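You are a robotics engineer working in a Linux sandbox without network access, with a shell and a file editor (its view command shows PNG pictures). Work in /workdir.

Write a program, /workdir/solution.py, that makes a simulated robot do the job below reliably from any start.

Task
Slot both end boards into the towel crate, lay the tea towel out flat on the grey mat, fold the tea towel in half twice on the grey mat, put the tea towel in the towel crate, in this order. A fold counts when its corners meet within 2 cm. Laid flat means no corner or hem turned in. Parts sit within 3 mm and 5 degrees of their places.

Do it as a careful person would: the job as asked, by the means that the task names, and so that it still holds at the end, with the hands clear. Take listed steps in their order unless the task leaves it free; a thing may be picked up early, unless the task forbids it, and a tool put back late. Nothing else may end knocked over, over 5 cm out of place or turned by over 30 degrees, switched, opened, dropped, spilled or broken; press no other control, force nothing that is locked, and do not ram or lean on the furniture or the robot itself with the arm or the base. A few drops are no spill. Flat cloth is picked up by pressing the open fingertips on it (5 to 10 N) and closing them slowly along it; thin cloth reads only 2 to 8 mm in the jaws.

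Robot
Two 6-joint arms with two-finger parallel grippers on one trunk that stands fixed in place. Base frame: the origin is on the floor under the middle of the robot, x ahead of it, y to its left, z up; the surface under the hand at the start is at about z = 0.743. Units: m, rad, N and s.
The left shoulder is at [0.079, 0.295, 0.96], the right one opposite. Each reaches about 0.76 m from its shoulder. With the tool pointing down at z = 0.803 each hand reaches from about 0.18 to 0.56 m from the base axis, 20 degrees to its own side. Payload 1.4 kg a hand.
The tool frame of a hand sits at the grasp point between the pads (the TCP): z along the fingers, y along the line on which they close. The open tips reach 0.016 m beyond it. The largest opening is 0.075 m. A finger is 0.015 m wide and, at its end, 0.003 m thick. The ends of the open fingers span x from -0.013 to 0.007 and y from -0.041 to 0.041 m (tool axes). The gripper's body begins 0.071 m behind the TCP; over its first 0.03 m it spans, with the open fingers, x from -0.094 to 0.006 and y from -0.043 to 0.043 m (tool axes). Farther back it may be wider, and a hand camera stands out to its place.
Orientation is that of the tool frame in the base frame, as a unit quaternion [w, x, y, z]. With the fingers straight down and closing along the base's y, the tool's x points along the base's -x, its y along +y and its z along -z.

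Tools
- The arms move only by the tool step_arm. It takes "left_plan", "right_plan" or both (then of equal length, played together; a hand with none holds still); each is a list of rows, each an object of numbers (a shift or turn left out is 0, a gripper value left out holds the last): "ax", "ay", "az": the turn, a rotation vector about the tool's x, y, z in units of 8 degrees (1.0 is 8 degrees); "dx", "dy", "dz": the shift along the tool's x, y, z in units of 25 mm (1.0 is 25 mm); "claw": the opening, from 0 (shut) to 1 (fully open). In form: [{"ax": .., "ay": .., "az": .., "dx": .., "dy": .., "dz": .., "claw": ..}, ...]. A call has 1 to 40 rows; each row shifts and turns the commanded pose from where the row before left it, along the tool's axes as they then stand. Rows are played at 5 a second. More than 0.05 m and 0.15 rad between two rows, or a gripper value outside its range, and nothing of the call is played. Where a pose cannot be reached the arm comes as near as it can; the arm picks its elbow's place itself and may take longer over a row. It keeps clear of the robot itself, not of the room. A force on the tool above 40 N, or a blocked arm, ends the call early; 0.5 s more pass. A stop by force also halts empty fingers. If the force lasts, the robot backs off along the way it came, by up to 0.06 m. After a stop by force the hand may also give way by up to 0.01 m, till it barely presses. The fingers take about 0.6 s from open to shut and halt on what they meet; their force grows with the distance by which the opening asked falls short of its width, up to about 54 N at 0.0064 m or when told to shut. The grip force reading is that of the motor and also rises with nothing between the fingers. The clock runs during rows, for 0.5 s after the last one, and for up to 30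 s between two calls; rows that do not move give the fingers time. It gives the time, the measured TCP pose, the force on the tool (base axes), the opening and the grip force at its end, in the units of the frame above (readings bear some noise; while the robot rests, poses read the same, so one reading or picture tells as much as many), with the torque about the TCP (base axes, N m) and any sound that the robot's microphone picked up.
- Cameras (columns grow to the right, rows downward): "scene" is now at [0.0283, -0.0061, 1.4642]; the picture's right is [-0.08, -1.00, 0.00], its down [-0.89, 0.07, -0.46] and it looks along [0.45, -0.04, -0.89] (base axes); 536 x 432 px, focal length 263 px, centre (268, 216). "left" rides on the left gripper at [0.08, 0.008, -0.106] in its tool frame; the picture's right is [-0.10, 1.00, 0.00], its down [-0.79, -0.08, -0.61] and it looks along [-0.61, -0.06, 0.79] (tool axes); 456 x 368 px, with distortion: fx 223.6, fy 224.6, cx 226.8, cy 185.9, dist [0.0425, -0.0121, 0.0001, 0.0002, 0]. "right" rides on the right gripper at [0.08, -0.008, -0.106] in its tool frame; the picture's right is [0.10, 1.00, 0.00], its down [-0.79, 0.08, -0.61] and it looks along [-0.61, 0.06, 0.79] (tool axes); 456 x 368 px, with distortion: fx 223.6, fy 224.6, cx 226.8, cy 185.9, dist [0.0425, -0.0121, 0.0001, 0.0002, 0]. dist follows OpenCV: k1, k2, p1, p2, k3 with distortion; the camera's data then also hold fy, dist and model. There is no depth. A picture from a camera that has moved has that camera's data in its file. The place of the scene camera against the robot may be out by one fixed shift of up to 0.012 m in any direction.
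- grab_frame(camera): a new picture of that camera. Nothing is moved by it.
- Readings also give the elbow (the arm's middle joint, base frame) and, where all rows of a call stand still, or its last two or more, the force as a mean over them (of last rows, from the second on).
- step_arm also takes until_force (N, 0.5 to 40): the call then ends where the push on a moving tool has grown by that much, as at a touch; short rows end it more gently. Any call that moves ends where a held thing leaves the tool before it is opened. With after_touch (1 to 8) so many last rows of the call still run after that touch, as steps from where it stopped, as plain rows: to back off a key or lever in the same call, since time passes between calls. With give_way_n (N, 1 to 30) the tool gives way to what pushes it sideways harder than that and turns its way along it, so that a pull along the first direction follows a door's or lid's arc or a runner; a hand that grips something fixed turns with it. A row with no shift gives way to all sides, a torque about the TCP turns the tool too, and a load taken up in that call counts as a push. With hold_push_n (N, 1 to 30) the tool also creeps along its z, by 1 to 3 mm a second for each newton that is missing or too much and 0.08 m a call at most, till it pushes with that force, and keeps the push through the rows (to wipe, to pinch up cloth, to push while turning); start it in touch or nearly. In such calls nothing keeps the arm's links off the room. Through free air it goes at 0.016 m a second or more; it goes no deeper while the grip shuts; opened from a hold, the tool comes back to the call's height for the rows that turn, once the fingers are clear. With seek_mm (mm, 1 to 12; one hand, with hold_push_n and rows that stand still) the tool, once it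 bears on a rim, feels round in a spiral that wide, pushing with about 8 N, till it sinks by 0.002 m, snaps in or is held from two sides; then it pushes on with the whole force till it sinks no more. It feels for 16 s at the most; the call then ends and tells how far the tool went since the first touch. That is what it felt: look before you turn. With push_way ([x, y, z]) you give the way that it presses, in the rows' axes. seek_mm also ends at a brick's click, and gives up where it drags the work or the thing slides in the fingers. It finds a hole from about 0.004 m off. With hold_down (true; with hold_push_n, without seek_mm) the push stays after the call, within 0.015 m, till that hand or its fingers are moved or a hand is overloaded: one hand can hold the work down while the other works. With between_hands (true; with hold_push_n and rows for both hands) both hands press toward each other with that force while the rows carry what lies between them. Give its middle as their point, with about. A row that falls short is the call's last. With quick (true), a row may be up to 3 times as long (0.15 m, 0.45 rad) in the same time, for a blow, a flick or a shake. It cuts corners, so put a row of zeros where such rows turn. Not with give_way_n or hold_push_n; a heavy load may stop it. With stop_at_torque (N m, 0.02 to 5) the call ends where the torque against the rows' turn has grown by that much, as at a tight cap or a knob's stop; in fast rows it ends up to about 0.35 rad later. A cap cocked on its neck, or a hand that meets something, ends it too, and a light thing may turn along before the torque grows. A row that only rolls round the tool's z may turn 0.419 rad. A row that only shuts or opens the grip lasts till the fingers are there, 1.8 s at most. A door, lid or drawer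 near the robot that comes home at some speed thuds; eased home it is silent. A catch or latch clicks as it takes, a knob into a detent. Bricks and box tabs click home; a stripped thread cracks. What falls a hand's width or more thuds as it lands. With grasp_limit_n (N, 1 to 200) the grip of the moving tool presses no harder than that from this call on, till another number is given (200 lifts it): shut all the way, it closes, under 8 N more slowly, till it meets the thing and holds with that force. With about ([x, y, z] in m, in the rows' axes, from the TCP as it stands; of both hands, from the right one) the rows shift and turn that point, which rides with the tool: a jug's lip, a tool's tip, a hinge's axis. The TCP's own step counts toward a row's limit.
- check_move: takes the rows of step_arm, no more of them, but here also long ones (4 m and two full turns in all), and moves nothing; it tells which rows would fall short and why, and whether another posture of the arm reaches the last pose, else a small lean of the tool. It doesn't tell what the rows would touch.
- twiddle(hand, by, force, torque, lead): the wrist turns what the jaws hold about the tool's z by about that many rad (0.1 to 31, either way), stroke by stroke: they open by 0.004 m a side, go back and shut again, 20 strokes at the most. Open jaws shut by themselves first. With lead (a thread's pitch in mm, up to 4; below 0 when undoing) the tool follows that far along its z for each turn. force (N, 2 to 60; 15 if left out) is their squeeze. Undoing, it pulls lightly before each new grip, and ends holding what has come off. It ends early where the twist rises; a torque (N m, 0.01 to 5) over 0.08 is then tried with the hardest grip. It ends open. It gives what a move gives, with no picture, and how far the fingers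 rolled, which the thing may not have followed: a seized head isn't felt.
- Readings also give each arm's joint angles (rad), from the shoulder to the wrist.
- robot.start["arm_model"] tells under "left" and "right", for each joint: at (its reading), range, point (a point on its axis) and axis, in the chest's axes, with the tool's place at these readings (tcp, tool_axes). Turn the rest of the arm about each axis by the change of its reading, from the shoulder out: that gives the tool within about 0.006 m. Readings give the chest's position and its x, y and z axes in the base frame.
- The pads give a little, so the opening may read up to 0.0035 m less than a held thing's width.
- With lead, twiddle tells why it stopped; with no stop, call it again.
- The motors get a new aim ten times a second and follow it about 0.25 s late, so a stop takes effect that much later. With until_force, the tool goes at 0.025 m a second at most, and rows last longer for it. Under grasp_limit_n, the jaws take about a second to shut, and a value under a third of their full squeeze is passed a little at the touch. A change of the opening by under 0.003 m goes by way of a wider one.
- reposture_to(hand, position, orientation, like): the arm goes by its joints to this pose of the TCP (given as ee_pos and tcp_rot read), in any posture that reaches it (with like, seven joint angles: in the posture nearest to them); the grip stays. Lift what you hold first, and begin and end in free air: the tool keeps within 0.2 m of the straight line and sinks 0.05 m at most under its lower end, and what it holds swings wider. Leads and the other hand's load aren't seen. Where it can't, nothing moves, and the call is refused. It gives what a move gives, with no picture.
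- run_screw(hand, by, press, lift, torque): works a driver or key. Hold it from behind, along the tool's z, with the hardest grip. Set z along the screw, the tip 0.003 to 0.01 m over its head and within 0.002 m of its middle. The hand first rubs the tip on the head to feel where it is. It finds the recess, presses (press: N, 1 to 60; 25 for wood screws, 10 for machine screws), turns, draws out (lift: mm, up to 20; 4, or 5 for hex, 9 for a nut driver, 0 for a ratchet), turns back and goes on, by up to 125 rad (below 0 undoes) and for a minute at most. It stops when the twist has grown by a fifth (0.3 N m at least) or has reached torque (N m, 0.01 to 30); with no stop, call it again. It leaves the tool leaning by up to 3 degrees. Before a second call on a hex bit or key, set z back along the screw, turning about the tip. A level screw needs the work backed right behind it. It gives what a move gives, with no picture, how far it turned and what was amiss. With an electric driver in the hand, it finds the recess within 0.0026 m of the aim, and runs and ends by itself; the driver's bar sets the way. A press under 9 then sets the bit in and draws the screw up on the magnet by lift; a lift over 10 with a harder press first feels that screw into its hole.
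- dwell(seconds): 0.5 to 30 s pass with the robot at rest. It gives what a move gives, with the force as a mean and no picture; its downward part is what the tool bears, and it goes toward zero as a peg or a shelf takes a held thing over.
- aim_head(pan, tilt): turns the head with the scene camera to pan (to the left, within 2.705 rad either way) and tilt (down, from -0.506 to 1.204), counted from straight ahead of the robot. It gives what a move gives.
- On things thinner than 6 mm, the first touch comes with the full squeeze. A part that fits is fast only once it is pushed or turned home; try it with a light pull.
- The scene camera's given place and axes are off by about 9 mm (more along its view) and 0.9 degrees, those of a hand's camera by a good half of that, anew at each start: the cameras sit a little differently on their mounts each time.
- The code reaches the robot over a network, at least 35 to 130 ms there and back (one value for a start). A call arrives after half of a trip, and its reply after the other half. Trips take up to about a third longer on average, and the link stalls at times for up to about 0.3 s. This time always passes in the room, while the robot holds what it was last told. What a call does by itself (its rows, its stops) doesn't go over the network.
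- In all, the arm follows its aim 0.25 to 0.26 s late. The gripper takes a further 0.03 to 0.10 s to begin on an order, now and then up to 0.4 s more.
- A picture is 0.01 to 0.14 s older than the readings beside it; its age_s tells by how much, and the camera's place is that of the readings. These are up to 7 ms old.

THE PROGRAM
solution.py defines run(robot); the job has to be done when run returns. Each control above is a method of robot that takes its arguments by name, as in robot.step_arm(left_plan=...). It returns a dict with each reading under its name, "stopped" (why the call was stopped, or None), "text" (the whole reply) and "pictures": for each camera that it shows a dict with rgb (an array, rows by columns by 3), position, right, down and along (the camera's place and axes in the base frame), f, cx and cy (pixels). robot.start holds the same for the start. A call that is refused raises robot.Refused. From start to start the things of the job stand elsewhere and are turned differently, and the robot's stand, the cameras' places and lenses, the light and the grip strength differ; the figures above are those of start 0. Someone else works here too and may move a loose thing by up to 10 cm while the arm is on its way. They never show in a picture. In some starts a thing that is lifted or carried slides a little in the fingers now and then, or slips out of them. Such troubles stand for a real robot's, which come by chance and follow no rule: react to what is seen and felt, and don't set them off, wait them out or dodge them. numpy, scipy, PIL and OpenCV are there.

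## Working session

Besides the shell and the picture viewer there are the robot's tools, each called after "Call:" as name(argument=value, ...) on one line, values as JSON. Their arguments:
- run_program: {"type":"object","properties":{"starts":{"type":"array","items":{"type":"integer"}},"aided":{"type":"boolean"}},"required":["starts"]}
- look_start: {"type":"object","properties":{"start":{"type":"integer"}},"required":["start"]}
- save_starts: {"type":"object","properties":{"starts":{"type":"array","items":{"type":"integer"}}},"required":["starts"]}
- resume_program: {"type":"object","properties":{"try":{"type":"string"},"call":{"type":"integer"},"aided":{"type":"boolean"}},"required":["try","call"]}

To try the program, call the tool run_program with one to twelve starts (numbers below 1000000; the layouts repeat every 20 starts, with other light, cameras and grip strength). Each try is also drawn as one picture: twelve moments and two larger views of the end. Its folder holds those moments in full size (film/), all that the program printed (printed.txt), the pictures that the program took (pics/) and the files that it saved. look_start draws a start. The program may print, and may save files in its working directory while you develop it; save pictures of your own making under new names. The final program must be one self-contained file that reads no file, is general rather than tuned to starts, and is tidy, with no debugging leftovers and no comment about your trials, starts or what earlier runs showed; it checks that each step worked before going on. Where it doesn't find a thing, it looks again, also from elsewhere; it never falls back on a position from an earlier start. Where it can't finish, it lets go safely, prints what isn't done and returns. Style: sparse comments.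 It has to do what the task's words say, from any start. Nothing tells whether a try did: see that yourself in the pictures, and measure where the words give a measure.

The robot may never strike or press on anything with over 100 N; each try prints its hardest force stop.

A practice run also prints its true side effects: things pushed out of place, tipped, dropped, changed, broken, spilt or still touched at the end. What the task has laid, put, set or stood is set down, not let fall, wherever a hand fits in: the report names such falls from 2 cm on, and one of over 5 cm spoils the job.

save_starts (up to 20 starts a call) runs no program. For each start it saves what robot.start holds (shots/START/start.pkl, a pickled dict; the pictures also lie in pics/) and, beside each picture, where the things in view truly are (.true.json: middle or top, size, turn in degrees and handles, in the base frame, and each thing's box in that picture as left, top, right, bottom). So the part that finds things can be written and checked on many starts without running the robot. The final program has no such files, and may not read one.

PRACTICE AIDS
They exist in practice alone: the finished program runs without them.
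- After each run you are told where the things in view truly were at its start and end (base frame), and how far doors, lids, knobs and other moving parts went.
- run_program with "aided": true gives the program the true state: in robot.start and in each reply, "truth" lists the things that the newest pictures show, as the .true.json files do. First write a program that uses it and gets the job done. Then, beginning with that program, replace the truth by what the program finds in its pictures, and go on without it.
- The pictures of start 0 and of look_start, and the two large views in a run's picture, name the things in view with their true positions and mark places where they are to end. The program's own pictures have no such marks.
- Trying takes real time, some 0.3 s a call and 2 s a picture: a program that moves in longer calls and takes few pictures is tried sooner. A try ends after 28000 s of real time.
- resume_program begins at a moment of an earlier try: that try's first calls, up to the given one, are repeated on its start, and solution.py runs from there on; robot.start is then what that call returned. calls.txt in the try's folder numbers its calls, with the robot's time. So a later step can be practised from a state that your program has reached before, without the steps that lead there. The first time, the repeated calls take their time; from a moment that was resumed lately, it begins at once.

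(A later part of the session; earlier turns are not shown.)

View /workdir/tmp/v.png

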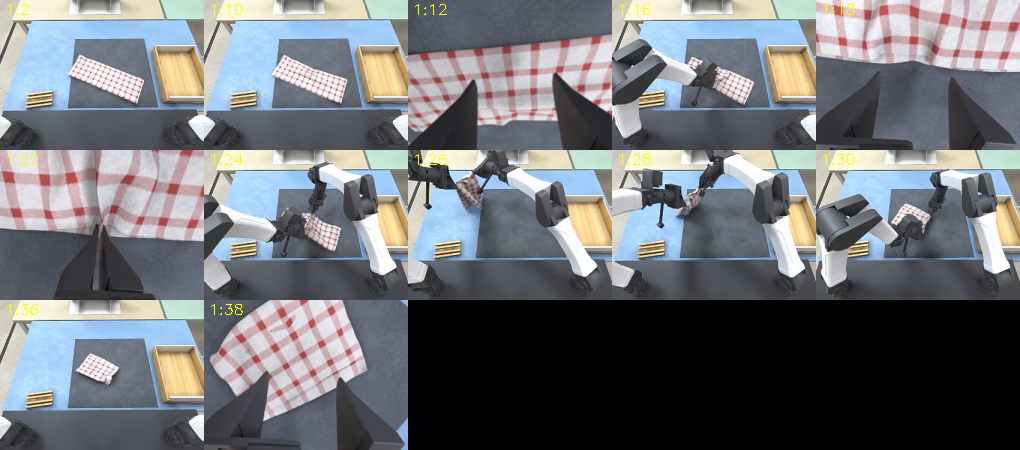

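```bash
cd /workdir && wc -l src/*.py && cat src/f_cloth.py
```

```text
   264 src/a_core.py
   200 src/b_motion.py
   165 src/c_edges.py
   320 src/d_world.py
   342 src/e_boards.py
   163 src/e_outline.py
   394 src/f_cloth.py
   174 src/g_spread.py
    89 src/h_fold.py
   141 src/i_job.py
    81 src/z_dev.py
  2333 total


# ---------------------------------------------------------------- handling cloth

PINCH = np.array([0.0, 0.0, TIP])
V = dict(slant=-0.4, slant2=-0.5, lean=0.8, plough=0.004, past=0.005, shift=0.009)


def tips_at(point, rotation):
    return pose(point - rotation @ PINCH, rotation)


def laying(way, *stops):
    """The offsets by which hanging cloth is laid along way; a stop is how far back and how high the hands are."""
    return [UP * rise - way * back for a, b in zip(stops, stops[1:]) for back, rise in np.linspace(a, b, 4)]


def skimming(way, depth, skim, drag=0.0):
    """Laying in which the hem of cloth that hangs that deep skims the ground first, so that it trails."""
    touch = depth - 0.03
    return laying(way, (drag + touch + 0.01 + skim, touch + 0.05), (drag + touch + 0.01, touch), (drag + 0.02, 0.025), (0.0, 0.018))


def conveying(holds, middle, across, span):
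    """The holds, moved so that the line between their marks gets that middle and heading, and set that far apart."""
    left, right = (at(holds[hand].mark.point, 0) for hand in HANDS)
    motion = pose(at(middle, 0), turn(UP * wrap(across - heading(left - right)))) @ pose(-(left + right) / 2)
    slack = span - norm(holds["left"].point - holds["right"].point)
    return {hand: hold.moved(shifted(motion, SIDE[hand] * slack / 2 * level(across))) for hand, hold in holds.items()}


class Hold:
    """A pinch that ends at point: one finger comes in along inward, or both evenly. It is aimed by mark, a point of the rim."""

    push, sweep = 11.0, np.zeros(3)

    def __init__(self, point, inward, width, mark=None, cost=0.0, even=False):
        self.point, self.inward, self.width, self.mark, self.cost = at(point, MAT_Z), inward, width, mark, cost
        self.even, self.sides, self.rotation, self.balls = even, (-1, 1), None, None

    def moved(self, motion):
        hold = Hold(self.point, motion[:3, :3] @ self.inward, self.width, even=self.even)
        hold.point, hold.rotation, hold.sides = apply(motion, self.point), motion[:3, :3] @ self.rotation, self.sides
        return hold

    def tilted(self, angle):
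        return turn(angle * np.cross(self.inward, UP)) @ self.rotation

    def tilt(self, opened):
        return 0.0

    def awkward(self, outward, lean):
        return (lean - 0.1) ** 2

    def pose(self, opened=1.0, rise=0.0, outward=0.0):
        rotation = self.tilted(self.tilt(opened))
        lift = rise + np.abs(rotation[2, :2]) @ (0.007, opened * self.width / 2)
        return tips_at(self.point - self.inward * (outward + (0 if self.even else opened * self.width / 2)) + UP * lift, rotation)


class Scoop(Hold):
    """A pinch of all layers at an edge: the outer finger slides in on the ground, and the hand tilts to keep it there."""

    DEPTH, PLEAT, PILE = 0.062, 0.054, 0.0044
    push = 4.0

    def __init__(self, mark):
        super().__init__(mark.point + self.DEPTH * mark.inward, mark.inward, self.DEPTH + 0.008, mark)

    def tilt(self, opened):
        return min(self.PILE / (opened * self.width + 1e-6), 0.2)

    def awkward(self, outward, lean):
        return 5 * lean ** 2 + 4 * max(self.inward @ outward - 0.3, 0)


class Wedge(Scoop):
    """A hold on a crease: the slanted lower finger slides under it, so that the jaws shut without shifting the layers."""

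    DEPTH, SLANT = 0.038, 0.85
    push = 0.0

    def __init__(self, mark):
        Hold.__init__(self, mark.point - 0.012 * mark.inward, mark.inward, 0.05, mark)
        self.sides = (-1,)

    def pose(self, opened=1.0, rise=0.0, outward=0.0):
        rotation = self.tilted(self.SLANT)
        across = rotation[:, 1] * np.sign(rotation[2, 1])
        return tips_at(self.point - self.inward * outward + UP * (rise + 0.003) + across * opened * self.width / 2, rotation)


class Hands:
    """What the two hands can do with cloth."""

    def __init__(self, world):
        self.world, self.body = world, world.body

    def tip(self, hand):
        return apply(self.body.tool(hand), PINCH)

    def holds(self, hand):
        return self.body.grips(hand)

    def outline(self, view=None, z=CLOTH_Z):
        return Outline(Chart(view or self.world.overview(), z, self.world.frames["table"][:3, 3] - (0.04, 0, 0), (0.78, 1.2), 0.002))

    def close_up(self, hand, point):
        return Outline(Chart(self.world.peek(hand), CLOTH_Z, point, 0.22, 0.001))

    def look_down(self, hand, point):
        """A picture from straight above a point, with the fingers higher than the crate."""
        body = self.body
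        rotations = [downward(body.arms[hand].bearing(point) + roll, -0.42) for roll in np.linspace(-1.8, 1.8, 13)]
        options = [pose(at(point, MAT_Z + 0.24) - rotation @ self.world.mount[hand][:3, 3], rotation) for rotation in rotations]
        tool = max(options, key=lambda tool: min(body.room(hand, tool), 10 * body.off_trunk(hand, tool, OPENING), 0.2) - 0.1 * SIDE[hand] * tool[1, 2])
        body.travel({hand: body.in_reach(hand, tool, PINCH)}, width=OPENING)
        return self.world.peek(hand)

    def eased(self, hand, tool):
        """A pose with the fingertips where they are, turned and leaned till the arm can take it."""
        point = apply(tool, PINCH)
        roll = wrap(heading(-tool[:3, 0]) - self.body.arms[hand].bearing(point))
        for limit in (2.1, 1.9, 1.7, 1.4):
            turned = tips_at(point, turn(UP * (np.clip(roll, -limit, limit) - roll)) @ tool[:3, :3])
            if abs(self.body.arms[hand].joints(turned)[5]) < 1.9:
                break
        return self.body.in_reach(hand, turned, PINCH)

    def spaced(self, tools):
        """Reachable poses with the fingertips where they are, the hands leaning apart as far as they must."""
        options, points = [], {hand: apply(tool, PINCH) for hand, tool in tools.items()}
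        for lean in np.arange(0, min(1.0, 0.01 + 6 * min(max(point[2] - MAT_Z, 0) for point in points.values())), 0.12):
            poses = {}
            for hand, point in points.items():
                swing = np.cross(unit(points.get(OTHER[hand], point) - point), UP)
                poses[hand] = self.eased(hand, tips_at(point, turn(lean * swing) @ tools[hand][:3, :3]))
            options.append((self.body.between_arms({hand: [tool] for hand, tool in poses.items()}), poses))
            if len(tools) < 2 or options[-1][0] > 0.022:
                break
        return max(options, key=lambda option: option[0])[1]

    def paths(self, stops):
        stops = [self.spaced(tools) for tools in stops]
        return {hand: [tools[hand] for tools in stops] for hand in stops[0]}

    def posed(self, hand, holds):
        """The ways in which the hand can take these holds."""
        arm, drift, able = self.body.arms[hand], self.body.drift[hand], []
        for hold, side, lean in itertools.product(holds, (-1, 1), np.radians(range(-20, 41, 5))):
            option = copy.copy(hold)
            option.sides, option.rotation = (side,), downward(heading(hold.inward) + side * np.pi / 2, lean)
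            if side not in hold.sides or arm.room(option.pose()) < 0:
                continue
            told = drift.told(option.pose())
            reach = min(arm.room(shifted(told, UP * 0.04)), arm.room(drift.told(shifted(option.pose(0, 0.02), hold.sweep))))
            if reach < 0.04:
                continue
            room = min(min(arm.off_trunk(shifted(told, on - UP * 0.015), hold.width), self.world.off_things(shifted(option.pose(), on), hold.width))
                       for on in np.unique([0 * hold.sweep, hold.sweep], axis=0))
            if room > 0.004:
                option.balls = arm.balls(option.pose(0.5), hold.width)
                option.cost += 30 * max(0.02 - room, 0) + 2 * max(0.15 - reach, 0) + 0.03 * arm.joints(told)[5] ** 2
                option.cost += hold.awkward(level(arm.bearing(hold.point)), lean)
                able.append(option)
        return able

    def choose(self, holds):
        """The cheapest hold for each hand that keeps the arms apart, and the cost; None if there is none."""
        able = {hand: options if options and options[0].balls is not None else self.posed(hand, options) for hand, options in holds.items()}
        if not all(able.values()):
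            return None, np.inf
        balls = [np.array([hold.balls for hold in able[hand]] if hand in able else
                          [self.body.arms[hand].balls(self.body.tool(hand), self.body.width(hand))]) for hand in HANDS]
        left, right = (np.array([hold.cost for hold in able[hand]] if hand in able else [0.0]) for hand in HANDS)
        room = apart(balls[0][:, None], balls[1][None])
        cost = np.where(room > 0.012, left[:, None] + right[None] + 30 * np.maximum(0.03 - room, 0), np.inf)
        best = dict(zip(HANDS, np.unravel_index(cost.argmin(), cost.shape)))
        return ({hand: able[hand][best[hand]] for hand in able} if np.isfinite(cost.min()) else None), cost.min()

    def chosen(self, holds):
        holds, _ = self.choose(holds)
        if holds is None:
            raise Failed("the towel is out of reach")
        return holds

    def aim(self, hand, hold):
        """Sets a hold right by a look from close by."""
        outline, mark = self.close_up(hand, hold.point), hold.mark
        corners = [corner for corner in outline.corners if norm(corner.point - mark.point) < 0.025 and corner.inward @ mark.inward > 0.8]
        if mark.quality > 0 and corners:
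            shift = corners[0].point - mark.point
        elif outline.clear[tuple(np.int32(outline.chart.cell(mark.point)))]:
            shift = mark.inward * max((outline.edge(mark.point, mark.inward, 0.03).point - mark.point) @ mark.inward, -0.012)
        else:
            shift = np.zeros(3)
        hold.point, hold.mark = hold.point + shift, Corner(mark.point + shift, mark.inward, mark.quality)

    def approach(self, holds):
        """Brings the fingertips just over their holds; returns by how much each hand's command must be set off."""
        body = self.body
        above = self.spaced({hand: hold.pose(rise=0.05) for hand, hold in holds.items()})
        if all(gap(body.tool(hand), above[hand])[0] < 0.07 and gap(body.tool(hand), above[hand])[1] < 0.4 for hand in holds):
            body.follow({hand: [tool] for hand, tool in above.items()}, width=OPENING)
        else:
            body.travel(above, width=OPENING)
        for hand, hold in holds.items():
            if hold.mark:
                self.aim(hand, hold)
        body.follow({hand: [hold.pose(rise=0.02)] for hand, hold in holds.items()}, 0.07, width={hand: hold.width for hand, hold in holds.items()})
        return {hand: -0.7 * body.astray(hand) for hand in holds}

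    def pinch(self, holds, tries=3):
        """Presses the open fingertips on the cloth, shuts them and lifts a little; a hand that gets none tries wider."""
        body, tracks = self.body, {}
        for hand, offset in self.approach(holds).items():
            hold, sink = holds[hand], body.sink(hand, holds[hand].push)
            steps = [(1, rise) for rise in (0.008, 0, -sink / 2, -sink, -sink, -sink)]
            steps += [(share, -sink) for share in (*np.linspace(1, 0, 11)[1:], 0)] + [(0, rise) for rise in (-sink / 2, 0.005, 0.02)]
            tracks[hand] = [(shifted(hold.pose(share, rise), offset), share * hold.width) for share, rise in steps]
        body.step(tracks)
        note('pinch', {h: (mm(v.point[:2]), round(np.degrees(heading(v.inward))), round(v.width, 3), round(float(v.mark.quality), 2), nearest_corner(self.world, v.mark.point), body.width(h)) for h, v in holds.items()})
        missed = {hand: hold for hand, hold in holds.items() if body.width(hand) < 0.0013}
        if missed and tries > 1:
            body.jaws(dict.fromkeys(missed, 0.04))
            for hold in missed.values():
                wider = min(0.012, OPENING - hold.width)
                hold.point = hold.point + hold.inward * wider * (not hold.even) + hold.mark.inward * 0.003
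                hold.width += wider
            self.pinch(missed, tries - 1)
        self.check(holds)

    def gather(self, hand, hold):
        """Slides the outer finger in while the inner one stands: the command must run ahead of the soft arm for that."""
        body = self.body
        offset, low = self.approach({hand: hold})[hand], -body.sink(hand, hold.push)

        def play(*steps):
            body.step({hand: [(shifted(hold.pose(opened, rise, -lead), offset), opened * hold.width) for opened, rise, lead in steps]})
            behind = (apply(hold.pose(steps[-1][0]), PINCH) - self.tip(hand)) @ hold.inward
            note('gather', np.round(steps[-1], 3), 'behind', mm(behind), mm(self.tip(hand)[2]), body.width(hand), body.force(hand))
            return behind

        lead = -0.003
        behind = start = play(*((1, rise, lead) for rise in (0.008, 0, low, low)))
        while behind > min(start - 0.002, 0.002) and lead < 0.04:
            lead += 0.004
            behind = play((1, low, lead))
        for stage in np.linspace(0.92, 0.3, 9).reshape(3, 3):
            lead += 0.7 * play(*((opened, low, lead) for opened in stage))
        play((0.2, low, 0.8 * lead), (0.1, low, 0.6 * lead), (0, low, 0.4 * lead), (0, low, 0.4 * lead), (0, 0.005, 0.008), (0, 0.02, 0.008))
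        self.check([hand])

    def scoop(self, hand, hold):
        """Takes up all layers at an edge: where one stays on the ground, the rest is put back and it is tried again."""
        body = self.body
        for _ in range(4):
            self.gather(hand, hold)
            body.move(hand, self.eased(hand, hold.pose(0, 0.035, -0.01)), speed=0.08)
            outline = self.close_up(hand, hold.mark.point)
            offsets = (outline.chart.points - hold.mark.point) @ np.array([hold.inward, np.cross(UP, hold.inward)]).T
            place = (np.abs(offsets - (0.009, 0)) < (0.007, 0.015)).all(-1) & outline.chart.seen
            note('scooped', place.sum(), (place & outline.mask).sum())
            if (place & outline.mask).sum() < 0.3 * place.sum():
                return
            body.step({hand: [(hold.pose(*step), step[0] * hold.width) for step in
                              ((0, 0.03, 0.012), (0, 0.01, 0.02), (0, 0.004, 0.025), (0.4, 0.004, 0.025), (0.4, 0.004, 0.035), (0.4, 0.03, 0.035))]})
        raise Failed("a layer of the towel stays behind")

    def wedge(self, hand, hold):
        """Takes up a crease with all its layers."""
        body = self.body
        offset, low, deep = self.approach({hand: hold})[hand], -body.sink(hand, hold.push), -hold.DEPTH - 0.014

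        def play(*steps):
            body.step({hand: [(shifted(hold.pose(*step), offset), step[0] * hold.width) for step in steps]})

        play(*((1, rise, 0) for rise in (0.008, 0, low - 0.003, low - 0.003)), *((1, low, outward) for outward in np.linspace(0, deep, 9)),
             *((opened, low, deep) for opened in (1, 0.8, 0.6, 0.4, 0.2, 0, 0)), (0, 0.005, deep), (0, 0.02, deep))
        note('wedged', body.width(hand), mm((self.tip(hand) - hold.mark.point) @ hold.inward))
        if body.width(hand) < 0.0029:
            play((0, 0.003, deep), *((0.6, 0.003, outward) for outward in np.linspace(deep, 0.01, 7)), (0.6, 0.03, 0.01))
            raise Failed("the jaws hold too few layers")

    def check(self, hands):
        for hand in hands:
            if not self.holds(hand):
                raise Failed(f"the {hand} hand holds no cloth")

    def carry(self, lines, rotations, speed=0.18):
        """Leads the fingertips through lists of points while the hands turn evenly to their rotations."""
        body, stops = self.body, list(zip(*lines.values()))
        turns = {hand: (body.aim(hand), pose((0, 0, 0), rotations[hand])) for hand in lines}
        body.follow(self.paths([{hand: tips_at(np.array(point), blend(*turns[hand], count / len(stops))[:3, :3]) for hand, point in zip(lines, points)}
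                                for count, points in enumerate(stops, 1)]), speed=speed)
        self.check(lines)

    def span(self):
        return norm(self.tip("left") - self.tip("right"))

    def swing(self, ends, rotations, speed=0.18):
        """Carries cloth to these points, rising before it travels, without stretching it between the hands."""
        starts = {hand: self.tip(hand) for hand in ends}
        first, last = (sum(points.values()) / len(points) for points in (starts, ends))
        lines = {}
        for hand in ends:
            a, b = starts[hand] - first, ends[hand] - last
            lines[hand] = [first + (last - first) * share ** np.array([1.5, 1.5, 1])
                           + np.interp(share, (0, 1), (norm(a), norm(b))) * level(heading(a) + share * wrap(heading(b) - heading(a)))
                           for share in np.linspace(0, 1, 8)[1:]]
        self.carry(lines, rotations, speed)

    def lay(self, goals, line):
        rotations = {hand: goal.rotation for hand, goal in goals.items()}
        self.swing({hand: goal.point + line[0] + UP * 0.02 for hand, goal in goals.items()}, rotations)
        self.carry({hand: goal.point + line for hand, goal in goals.items()}, rotations, 0.12)

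    def tauten(self, step=0.012):
        """Draws the hands apart till the cloth between them is taut; returns its span."""
        body, way = self.body, unit(self.tip("left") - self.tip("right"))
        for _ in range(20):
            body.step({hand: [(shifted(body.aim(hand), SIDE[hand] * step * way), None)] for hand in HANDS})
            self.check(HANDS)
            lag = (body.astray("right") - body.astray("left")) @ way
            if lag > 0.011 or self.span() > norm(TOWEL):
                break
        body.step({hand: [(shifted(body.aim(hand), -SIDE[hand] * (lag / 2 + 0.004) * way), None)] for hand in HANDS})
        note('taut', lag, self.span())
        return self.span()

    def rise(self, hands, by=0.06):
        body = self.body
        body.follow(self.paths([{hand: shifted(body.aim(hand), UP * by) for hand in hands}]), speed=0.12)

    def let_go(self, hands):
        self.body.jaws(dict.fromkeys(hands, 0.045))
        self.rise(hands)

    def unpinch(self, holds):
        """Sets pinched corners down and draws their pleats out again."""
        tracks = {}
        for hand, hold in holds.items():
            low = -self.body.sink(hand, 6)
            steps = [(0, 0.01, -0.006), (0, 0.003, -0.014), (0, low / 2, -0.016), (0, low, -0.016), (0, low, -0.016)]
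            steps += [(share, low, -0.016) for share in np.linspace(0, 1, 6)[1:]]
            steps += [(1, low, outward) for outward in (-0.008, 0, 0.008, 0.016, 0.016)] + [(1, 0.005, 0.016), (1, 0.02, 0.016)]
            tracks[hand] = [(hold.pose(*step), step[0] * hold.width) for step in steps]
        self.body.step(tracks)
        self.rise(holds, 0.045)

    def leave_crease(self, holds, way):
        """Sets a pinched crease down and tips it over along way."""
        steps = [(0.008, 0, None), (0.004, 0, None), (0.004, 0, 0.012), (0.004, 0, 0.024), (0.006, 0, 0.024)]
        steps += [(0.009, on, None) for on in (0.01, 0.02, 0.03, 0.03)] + [(0.03, 0.03, None)]
        self.body.step({hand: [(self.eased(hand, shifted(hold.pose(0, rise), way * on)), width) for rise, on, width in steps]
                        for hand, hold in holds.items()})
        self.rise(holds, 0.045)

    def unroll(self, hand, rotation, hem, corner, pile):
        """Sets turned-over hems down, ploughs their pleat open with the rear finger and pats them flat, there and at the corner."""
        body, way = self.body, -hem.inward
        rear = -np.sign(rotation[:, 1] @ way) * np.array([0, 0.5, 0])
        back, clear, low = Scoop.PLEAT, pile + V['plough'], -body.sink(hand, 2)
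        steps = [(hem.point, back, pile + rise, width) for rise, width in
                 ((0.004, 0), (0, 0), (0, 0.012), (0, 0.024), (0.001, 0.048), *[(V['plough'], 0.07)] * 3)]
        steps += [(hem.point, short, clear, 0.036 + 0.6 * short) for short in np.linspace(back - 0.005, 0.005, 9)]
        aside = corner + 0.016 * unit(hem.point - corner)
        for place, approach in ((hem.point, ()), (aside, ((0.04, 0.035), (0.04, clear), (0.025, clear), (0.012, clear)))):
            steps += [(place, short, rise, 0.036) for short, rise in (*approach, (0.005, clear), (0.003, low), (0.003, low), (0.003, clear), (0.01, 0.035))]
        track = []
        for place, short, rise, width in (*steps, (aside, 0.03, 0.065, 0.036)):
            finger = PINCH + rear * width
            tool = pose(place + UP * rise - short * way - rotation @ finger, rotation)
            track.append((shifted(body.in_reach(hand, tool, finger), -0.7 * body.astray(hand)), width))
        body.step({hand: track})

    def stroke(self, hand, point, shift):
        """Draws the uppermost layer at a point along by shift, with the fingertips resting lightly on it."""
        body = self.body
        holds = [Hold(point, level(angle), 0.015, even=True) for angle in np.arange(6) * np.pi / 6]
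        for hold in holds:
            hold.point[2], hold.sweep = MAT_Z + 0.003, shift
        hold = self.chosen({hand: holds})[hand]
        offset, low = self.approach({hand: hold})[hand], -body.sink(hand, 2)
        body.step({hand: [(shifted(hold.pose(1, rise), offset), None) for rise in (0.008, 0, low, low)]})
        start, way = self.tip(hand), unit(shift)
        lead, missing = norm(shift) + 0.004, norm(shift)
        while missing > 0.002 and lead < norm(shift) + 0.04:
            body.move(hand, self.eased(hand, shifted(hold.pose(1, low), offset + lead * way)), speed=0.05)
            missing = norm(shift) - (self.tip(hand) - start) @ way
            lead += max(missing, 0.004)
        here = body.tool(hand)
        note('stroke', hand, mm(point[:2]), mm(shift[:2]), mm(self.tip(hand) - start), mm(lead), body.force(hand))
        body.step({hand: [(self.eased(hand, shifted(here, UP * rise)), None) for rise in (low, 0.01, 0.025, 0.045, 0.06)]})
```

```bash
cd /workdir && cat src/h_fold.py src/i_job.py src/z_dev.py tmp/x12.py tmp/x10.py
```

```text
# ---------------------------------------------------------------- folding and stowing

def on_side(sheet, side, share=0.5):
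    """The point of the rim at that share of a side."""
    a, b = (corner.point for corner in side)
    inward = np.cross(UP, unit(b - a))
    return sheet.outline.edge(a + share * (b - a), inward * np.sign(inward @ (sheet.centre - a)))


class Folder:
    """Folds the towel lengthwise, turns one end of the strip over onto the other and stows the bundle."""

    def __init__(self, hands):
        self.hands, self.world, self.body = hands, hands.world, hands.body

    def fold(self, sheet):
        """Lifts the open towel by its middle line, so that its halves hang together, and lays it down."""
        hands, way = self.hands, -level(V["slant"])
        marks = sorted((on_side(sheet, side) for side in sheet.sides[1::2]), key=lambda mark: -mark.point[1])
        holds = hands.chosen({hand: [Hold(mark.point + 0.014 * mark.inward - V['shift'] * sheet.axes[1], np.cross(UP, mark.inward), 0.045, mark, even=True)]
                              for hand, mark in zip(HANDS, marks)})
        hands.pinch(holds)
        hands.rise(HANDS, 0.025)
        middle = self.world.frames["mat"][:3, 3] + way * 0.125 + (0, 0.012, 0)
        goals = conveying(holds, middle, heading(way) - np.pi / 2, hands.tauten(0.005) + 0.006)
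        hands.lay(goals, laying(way, (0.26, 0.16), (0.25, 0.145), (0.13, 0.11), (0.03, 0.025), (0.0, 0.018)))
        hands.leave_crease(goals, way)

    def ends(self, sheet, share):
        """A point on each end of a folded towel, the right end first, each with the corner on the side of the hems."""
        sides = [sorted(side, key=lambda corner: corner.point[0]) for side in sheet.sides[1::2]]
        return sorted(((on_side(sheet, side, share), side[1].point) for side in sides), key=lambda end: end[1][1])

    def fold_again(self, sheet):
        """Brings one end of the strip onto the other."""
        hands = self.hands
        (start, _), (end, corner) = self.ends(sheet, 0.56)
        end.point, corner = end.point - V['past'] * end.inward, corner - V['past'] * end.inward
        hold = hands.chosen({"right": [Scoop(start)]})["right"]
        hands.scoop("right", hold)
        way = at(end.point + end.inward * Scoop.PLEAT, MAT_Z) - hold.point
        line = [hold.point + share * way + UP * (0.02 + 0.85 * norm(way) * min(share, 1 - share)) for share in np.linspace(0.125, 1, 15)]
        hands.carry({"right": line}, {"right": hold.rotation}, 0.09)
        hands.unroll("right", hold.rotation, Corner(at(end.point, MAT_Z), -hold.inward, 0), at(corner, MAT_Z), 0.008)

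    def fold_across(self, strip):
        """Lifts the strip by its middle, one hand on the crease and one on the hems, and lays it down."""
        hands, body = self.hands, self.body
        crease, hems = sorted((on_side(strip, side) for side in strip.sides[::2]), key=lambda mark: mark.point[0])
        hands.stroke("right", hems.point + 0.012 * hems.inward, 0.028 * hems.inward)
        body.park()
        dev_look(self.world, 'bared')
        near = hands.chosen({"left": [Hold(crease.point + 0.01 * crease.inward, np.cross(UP, crease.inward), 0.045, crease, even=True)]})["left"]
        hands.pinch({"left": near})
        near.rotation = turn(V['lean'] * np.cross(level(body.arms['left'].bearing(near.point)), UP)) @ near.rotation
        hands.carry({"left": [near.point + UP * 0.02]}, {"left": near.rotation})
        dev_look(self.world, 'near')
        far = hands.chosen({"right": [Hold(hems.point + 0.01 * hems.inward, np.cross(UP, hems.inward), 0.045, hems, even=True)]})["right"]
        hands.pinch({"right": far})
        dev_look(self.world, 'far', 'right')
        holds, way = {"left": near, "right": far}, level(V['slant2'] - np.pi / 2)
        hands.carry({"left": [near.point + UP * 0.07], "right": [far.point + UP * 0.07]}, {hand: hold.rotation for hand, hold in holds.items()}, 0.1)
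        dev_look(self.world, 'up')
        middle = self.world.frames["mat"][:3, 3] + (-0.055, 0.0, 0)
        goals = conveying(holds, middle, heading(way) - np.pi / 2, norm(near.point - far.point) + 0.004)
        goals["left"].rotation = near.rotation
        rotations = {hand: goal.rotation for hand, goal in goals.items()}
        for stops in (((0.1, 0.14), (0.15, 0.23), (0.33, 0.22)), ((0.32, 0.205), (0.19, 0.17)), ((0.19, 0.17), (0.03, 0.025), (0.0, 0.018))):
            hands.carry({hand: goal.point + laying(way, *stops) for hand, goal in goals.items()}, rotations, 0.12)
            dev_look(self.world, 'lay')
        for on, rise, width in ((0, 0.008, None), (0.002, 0.009, 0.02), (0.025, 0.016, None), (0.03, 0.06, None)):
            body.follow(hands.paths([{hand: tips_at(goal.point + way * on + UP * rise, goal.rotation) for hand, goal in goals.items()}]), 0.05, width=width)

    def stow(self, sheet):
        """Draws the bundle by its crease over the side wall into the crate, so that it never hangs free."""
        hands, crate = self.hands, self.world.frames["crate"]
        hold = hands.chosen({"right": [Wedge(self.ends(sheet, 0.5)[0][0])]})["right"]
        hands.wedge("right", hold)
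        way = crate[:3, 1] * np.sign(crate[:3, 1] @ (crate[:3, 3] - hold.point))
        end = at(crate[:3, 3] + way * 0.078, TABLE_Z + PLANK)
        upright = turn(0.12 * np.cross(UP, way)) @ downward(heading(way) + np.pi / 2)
        hands.carry({"right": np.linspace(hands.tip("right"), end - way * 0.35 + UP * 0.03, 5)[1:]}, {"right": upright}, 0.08)
        if not self.world.crate_stays(self.world.overview()):
            raise Failed("the crate has been moved")
        hands.carry({"right": end + laying(way, (0.33, 0.04), (0.27, 0.075), (0.15, 0.075), (0.07, 0.035), (0.0, 0.014))}, {"right": upright}, 0.07)
        steps = [(0, 0.012, None), (0.002, 0.012, 0.012), (0.004, 0.014, 0.02), (0.004, 0.03, None), (0, 0.05, None), (0, 0.08, None)]
        self.body.step({"right": [(tips_at(end + UP * rise - way * back, upright), width) for back, rise, width in steps]})


# ---------------------------------------------------------------- the job

STEPS = ("slot both end boards into the crate", "lay the towel out flat", "fold it once", "fold it twice", "put it in the crate")


class Laundry:
    """Takes the towel through its steps, and goes back to an earlier one where a look shows that it must."""

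    def __init__(self, world, joiner):
        self.world, self.body, self.joiner, self.hands = world, world.body, joiner, Hands(world)
        self.spreader, self.folder = Spreader(self.hands), Folder(self.hands)
        self.done, self.strokes, self.pattern, self.bottom = 0, 0, None, None

    def look(self):
        self.body.park()
        view, frames = self.world.overview(), dict(self.world.frames)
        if not self.world.crate_stays(view):
            try:
                self.joiner.find()
            except Failed:
                self.world.frames = frames
        return view

    def sheet(self, view, layers):
        return Sheet(self.hands.outline(view, MAT_Z + 0.002 * layers))

    def flat(self, sheet):
        """Whether the towel lies open across the mat, with its own corners showing at the corners of its outline."""
        note('look', '%.2f' % sheet.share, towel_truth(self.world)[1], [round(k.quality, 1) for k in sheet.corners], mm(sheet.lengths.T.ravel()), 'dent', mm(sheet.dent()))
        if sheet.share < 0.995 or sheet.dent() > 0.015 or sheet.axes[0, 1] < 0.95:
            return False
        self.pattern = Pattern(sheet)
        found = [(sheet.corner(place).point, *self.pattern.find(sheet, place, place)) for place in PLACES]
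        note('corners', [(mm(norm(seen - own)), round(float(score), 2)) for seen, own, score in found])
        return all(norm(seen - own) < 0.012 and score > 0.88 and self.world.within("mat", own, MAT / 2 + 0.004) for seen, own, score in found)

    def faults(self, strip):
        """For each end of a strip, the upper corner and the shift that brings it onto the lower one; None if they are past mending."""
        if not strip.measures(TOWEL * (1, 0.5), 0.04):
            return None
        found = [self.pattern.find(strip, place, place) for place in PLACES[:2]]
        bare = [np.maximum((strip.corner(place).point - top) @ strip.axes.T * place - (0, 0.002), 0) for place, (top, _) in zip(PLACES, found)]
        shifts = [place * (own - (max(other[0] - own[0] - 0.003, 0), 0)) @ strip.axes for place, own, other in zip(PLACES, bare, bare[::-1])]
        dev_strip(self, strip, found, bare, shifts)
        for place, (_, score), shown in zip(PLACES, found, bare):
            if score < 0.85 or 2 * (strip.breadth(place[0]) - TOWEL[1] / 2) > shown[1] + 0.03:
                return None
        return {hand: (top, shift) for hand, (top, _), shift in zip(HANDS, found, shifts)}

    def neat(self, bundle):
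        """Whether both corners of the upper half lie flat on those of the lower half."""
        if not bundle.measures(TOWEL / 2, 0.035):
            return False
        found = [self.pattern.find(bundle, place, np.array(spot), -1) for place, spot in ((PLACES[0], (-1, -1)), (PLACES[3], (-1, 0)))]
        below = np.array([[bundle.corner(place).point for place in PLACES[::3]], *[self.bottom] * (self.done == 2)])
        gaps = np.linalg.norm((below - [top for top, _ in found])[..., :2], axis=-1)
        dev_bundle(self, bundle, found)
        return (gaps < (0.017, 0.02)).all() and min(score for _, score in found) > 0.68

    def in_crate(self, view):
        rim = self.hands.outline(view, TABLE_Z + CRATE[2]).rim
        note('in crate', mm(np.abs(apply(inverse(self.world.frames["crate"]), rim)).max(0, initial=0)[:2] - (SLOT_X, CRATE[1] / 2)))
        return len(rim) > 0 and self.world.within("crate", rim, (SLOT_X + 0.005, CRATE[1] / 2)).all()

    def mend(self, strip, faults):
        for place, (hand, (top, shift)) in zip(PLACES, faults.items()):
            if norm(shift) > 0.007:
                self.hands.stroke(hand, top - 0.028 * place @ strip.axes, shift)

    def advance(self):
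        """Does the next thing that is due; True once the folded towel lies in the crate."""
        view = self.look()
        dev_state(self, view)
        if self.done > 2 and self.in_crate(view):
            centre = self.sheet(view, 6).centre
            above = self.hands.look_down("right", centre + (0, 0.04, 0))
            if self.neat(Sheet(Outline(Chart(above, MAT_Z + 0.012, centre, 0.36, 0.001)))) or DEV_END:
                return True
        elif self.done > 1 and self.neat(bundle := self.sheet(view, 4)):
            self.done = 3
            self.folder.stow(bundle)
            return False
        if self.done > 0 and (faults := self.faults(strip := self.sheet(view, 2))):
            worst = max(norm(shift) for _, shift in faults.values())
            if worst < 0.007 + 0.002 * self.strokes:
                self.done, self.bottom = 2, [faults["left"][0], strip.corner(PLACES[3]).point]
                self.folder.fold_again(strip)
                return False
            if self.strokes < 3:
                self.done, self.strokes = 1, self.strokes + 1
                self.mend(strip, faults)
                return False
        sheet = self.sheet(view, 1)
        self.done, self.strokes = int(self.flat(sheet)), 0
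        if self.done:
            dev_flat(self, sheet)
            self.spreader.shares = []
            self.folder.fold(sheet)
        else:
            self.spreader.improve(sheet)
        return False

    def put_down(self):
        self.spreader.put_down()


def persist(worker, rounds):
    """Lets a worker advance till its part is done; after a mishap it puts down what it holds and looks anew."""
    for _ in range(rounds):
        if SPY.time > DEV_STOP: break
        try:
            if worker.advance():
                return True
        except Failed as mishap:
            note('failed', mishap)
            try:
                worker.put_down()
            except Failed as mishap:
                note('failed again', mishap)
                worker.body.jaws(dict.fromkeys(HANDS, OPENING))
    return False


def run(robot):
    body, done = Body(robot), 0
    world = World(body)
    try:
        world.survey()
        world.calibrate()
        joiner = Joiner(world)
        if persist(joiner, 14):
            note('BOARDS')
            laundry = Laundry(world, joiner)
            done = len(STEPS) if persist(laundry, 80) else 1 + laundry.done
        body.park()
    except Failed as mishap:
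        print(f"Stopped: {mishap}")
    print("Done." if done == len(STEPS) else "Not done: " + "; ".join(STEPS[done:]))
    dev_end(world, joiner)

import pickle as _pickle, time as _time, traceback as _tb
class _Spy:
    def __init__(s, robot):
        s.r=robot; s.start=robot.start; s.Refused=robot.Refused; s.log=[('start',{},robot.start)]; s.n=0; s.time=0; s.truth=robot.start.get('truth')
        if 'arm_model' not in s.start: s.start['arm_model']=_ARM_MODEL
    def __getattr__(s, name):
        def call(**kw):
            out=getattr(s.r,name)(**kw); s.n+=1
            s.log.append((name,kw,{k:v for k,v in out.items() if k!='text' or out['stopped'] or 'sound' in out['text'] or len(kw)>2}))
            s.time=out.get('time',s.time)
            if 'truth' in out: s.truth=out['truth']
            return out
        return call
_run=run
import builtins as _bi
_LINES=[]
def print(*a):
    _LINES.append(' '.join(str(x) for x in a))
def note(*a):
    print(f'[{SPY.n} {SPY.time:.0f}s]',*[np.round(np.asarray(x,float),4).tolist() if isinstance(x,(np.ndarray,float,np.floating)) else x for x in a])
def run(robot):
    global SPY
    SPY=_Spy(robot); t=_time.time(); c=_time.process_time()
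    try: _run(SPY)
    except Exception: print('CRASH',_tb.format_exc()[-600:])
    _pickle.dump(SPY.log,open('log.pkl','wb'))
    _pickle.dump(_CAL,open('cals.pkl','wb'))
    open('out.txt','w').write('\n'.join(_LINES)+'\n')
    for l in _LINES:
        if l.startswith(('CRASH','Not done','Done','!')): _bi.print(l)
    _bi.print('wall',round(_time.time()-t),'cpu',round(_time.process_time()-c))
def mm(a): return np.int32(np.round(np.array(a)*1000)).tolist()
def true_frame(w):
    m=w.frames['mat']; h=heading(m[:3,0]); return m@pose([0,0,0],turn(UP*(wrap(h,np.pi/2)-h)))@pose([-.445,.07,-.74])
def towel_truth(w):
    for n,kw,o in SPY.log[::-1]:
        for t in o.get('truth',[]):
            if t['name']=='tea towel': return apply(true_frame(w),t['own_corners']),t['lies_open']
    return np.zeros((4,3)),0
def seed(): return int(abs(SPY.start['pictures']['scene']['rgb'].astype(int).sum()))
_CAL={}
def _keep(name):
    f=getattr(World,name)
    def g(w,*a,**k):
        v=f(w,*a,**k)
        _CAL[SPY.n]=dict(pose=v.pose,frames=dict(w.frames),head=w.head,mount=dict(w.mount),command=dict(w.body.command),drift={h:(d.values,d.doubt) for h,d in w.body.drift.items()})
        return v
    setattr(World,name,g)
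_keep('overview'); _keep('peek')
def restore(w,c):
    A=np.array
    w.frames={k:A(v) for k,v in c['frames'].items()}; w.head=A(c['head']); w.mount={k:A(v) for k,v in c['mount'].items()}
    for h,(v,d) in c['drift'].items(): D=w.body.drift[h]; D.values=A(v); D.doubt=A(d); D.settled=True; w.body.command[h]=A(c['command'][h])
def truth_of(name):
    return [(mm(t.get('centre',t.get('top'))),t.get('yaw'),t.get('tilt')) for t in SPY.truth or [] if t['name']==name]
def nearest_corner(w,p):
    d=np.linalg.norm((towel_truth(w)[0]-p)[:,:2],axis=1); return 'c%d:%d'%(d.argmin(),1000*d.min())
def dev_look(w,t,cam='scene'):
    w.overview() if cam=='scene' else w.peek(cam) if cam else None
    c,o=towel_truth(w); note(t,mm(c),o)

DEV_END=True; DEV_STOP=1000; _IDX=[0,1,2,3]
def _T(L): return towel_truth(L.world)[0][_IDX]
def dev_flat(L,sh):
    c,o=towel_truth(L.world); _IDX[:]=[int((c@(p@sh.axes)).argmax()) for p in PLACES]
    if 'dev_pick' in globals(): dev_pick()
    note('FLAT',o,dict(V))
def dev_state(L,view):
    if not L.done: return
    sh=L.sheet(view,min(2*L.done,6)); lt,rt,rb,lb=c=_T(L); A=sh.axes.T; D=np.linalg.norm((c[:,None]-c)[...,:2],axis=2)
    note('STATE',L.done,'%.2f'%sh.share,mm(sh.lengths.T.ravel()),'lt,rt,rb-lb',mm((c[:3]-lb)@A),'gaps',mm([D[0,3],D[1,2],D.max()]))
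def dev_strip(L,sh,found,bare,shifts):
    lt,rt,rb,lb=_T(L); A=sh.axes.T
    note('strip',*['true %s est %s seen %s %.2f B %d |'%(mm((b-t)@A*p),mm(s@A*p),mm((sh.corner(p).point-q)@A*p),sc,mm(sh.breadth(p[0]))) for p,t,b,(q,sc),s in zip(PLACES,(lt,rt),(lb,rb),found,shifts)])
def dev_bundle(L,sh,found):
    c=_T(L); A=sh.axes.T
    note('bundle',*['seen %s %.2f past %s |'%(mm((q-sh.corner(p).point)@A),sc,mm((q-b)@A)) for p,(q,sc),b in zip(PLACES[::3],found,L.bottom)],'err',mm((found[0][0]-c[2])@A),'bottom err',mm((L.bottom[0]-c[0])@A))
def dev_end(w,J):
    parts=J.find(); c=towel_truth(w)[0]; D=np.linalg.norm((c[:,None]-c)[...,:2],axis=2)
    print('! END',round(SPY.time),'spread',mm(D.max()),'seated',[bool(any(J.seated(p,s) for p in parts)) for s in J.slots()])

def run(robot):
    b,w=resumed(robot); J=Joiner(w); La=Laundry(w,J); H=La.hands; F=La.folder; _IDX[:]=[0,2,3,1]
    def state(done):
        La.done=done; b.park(); v=w.overview(); dev_state(La,v); print('!',_LINES[-1]); return La.sheet(v,2*done)
    sh=state(1)
    F.fold_across(sh); sh=state(2); H.look_down('right',sh.centre)

_RNG=[]
def dev_pick():
    if not _RNG: _RNG.append(np.random.default_rng(seed()))
    pick=lambda *a:float(_RNG[0].choice(a))
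    V.update(plough=pick(.003,.006),shift=pick(.006,.010))
```

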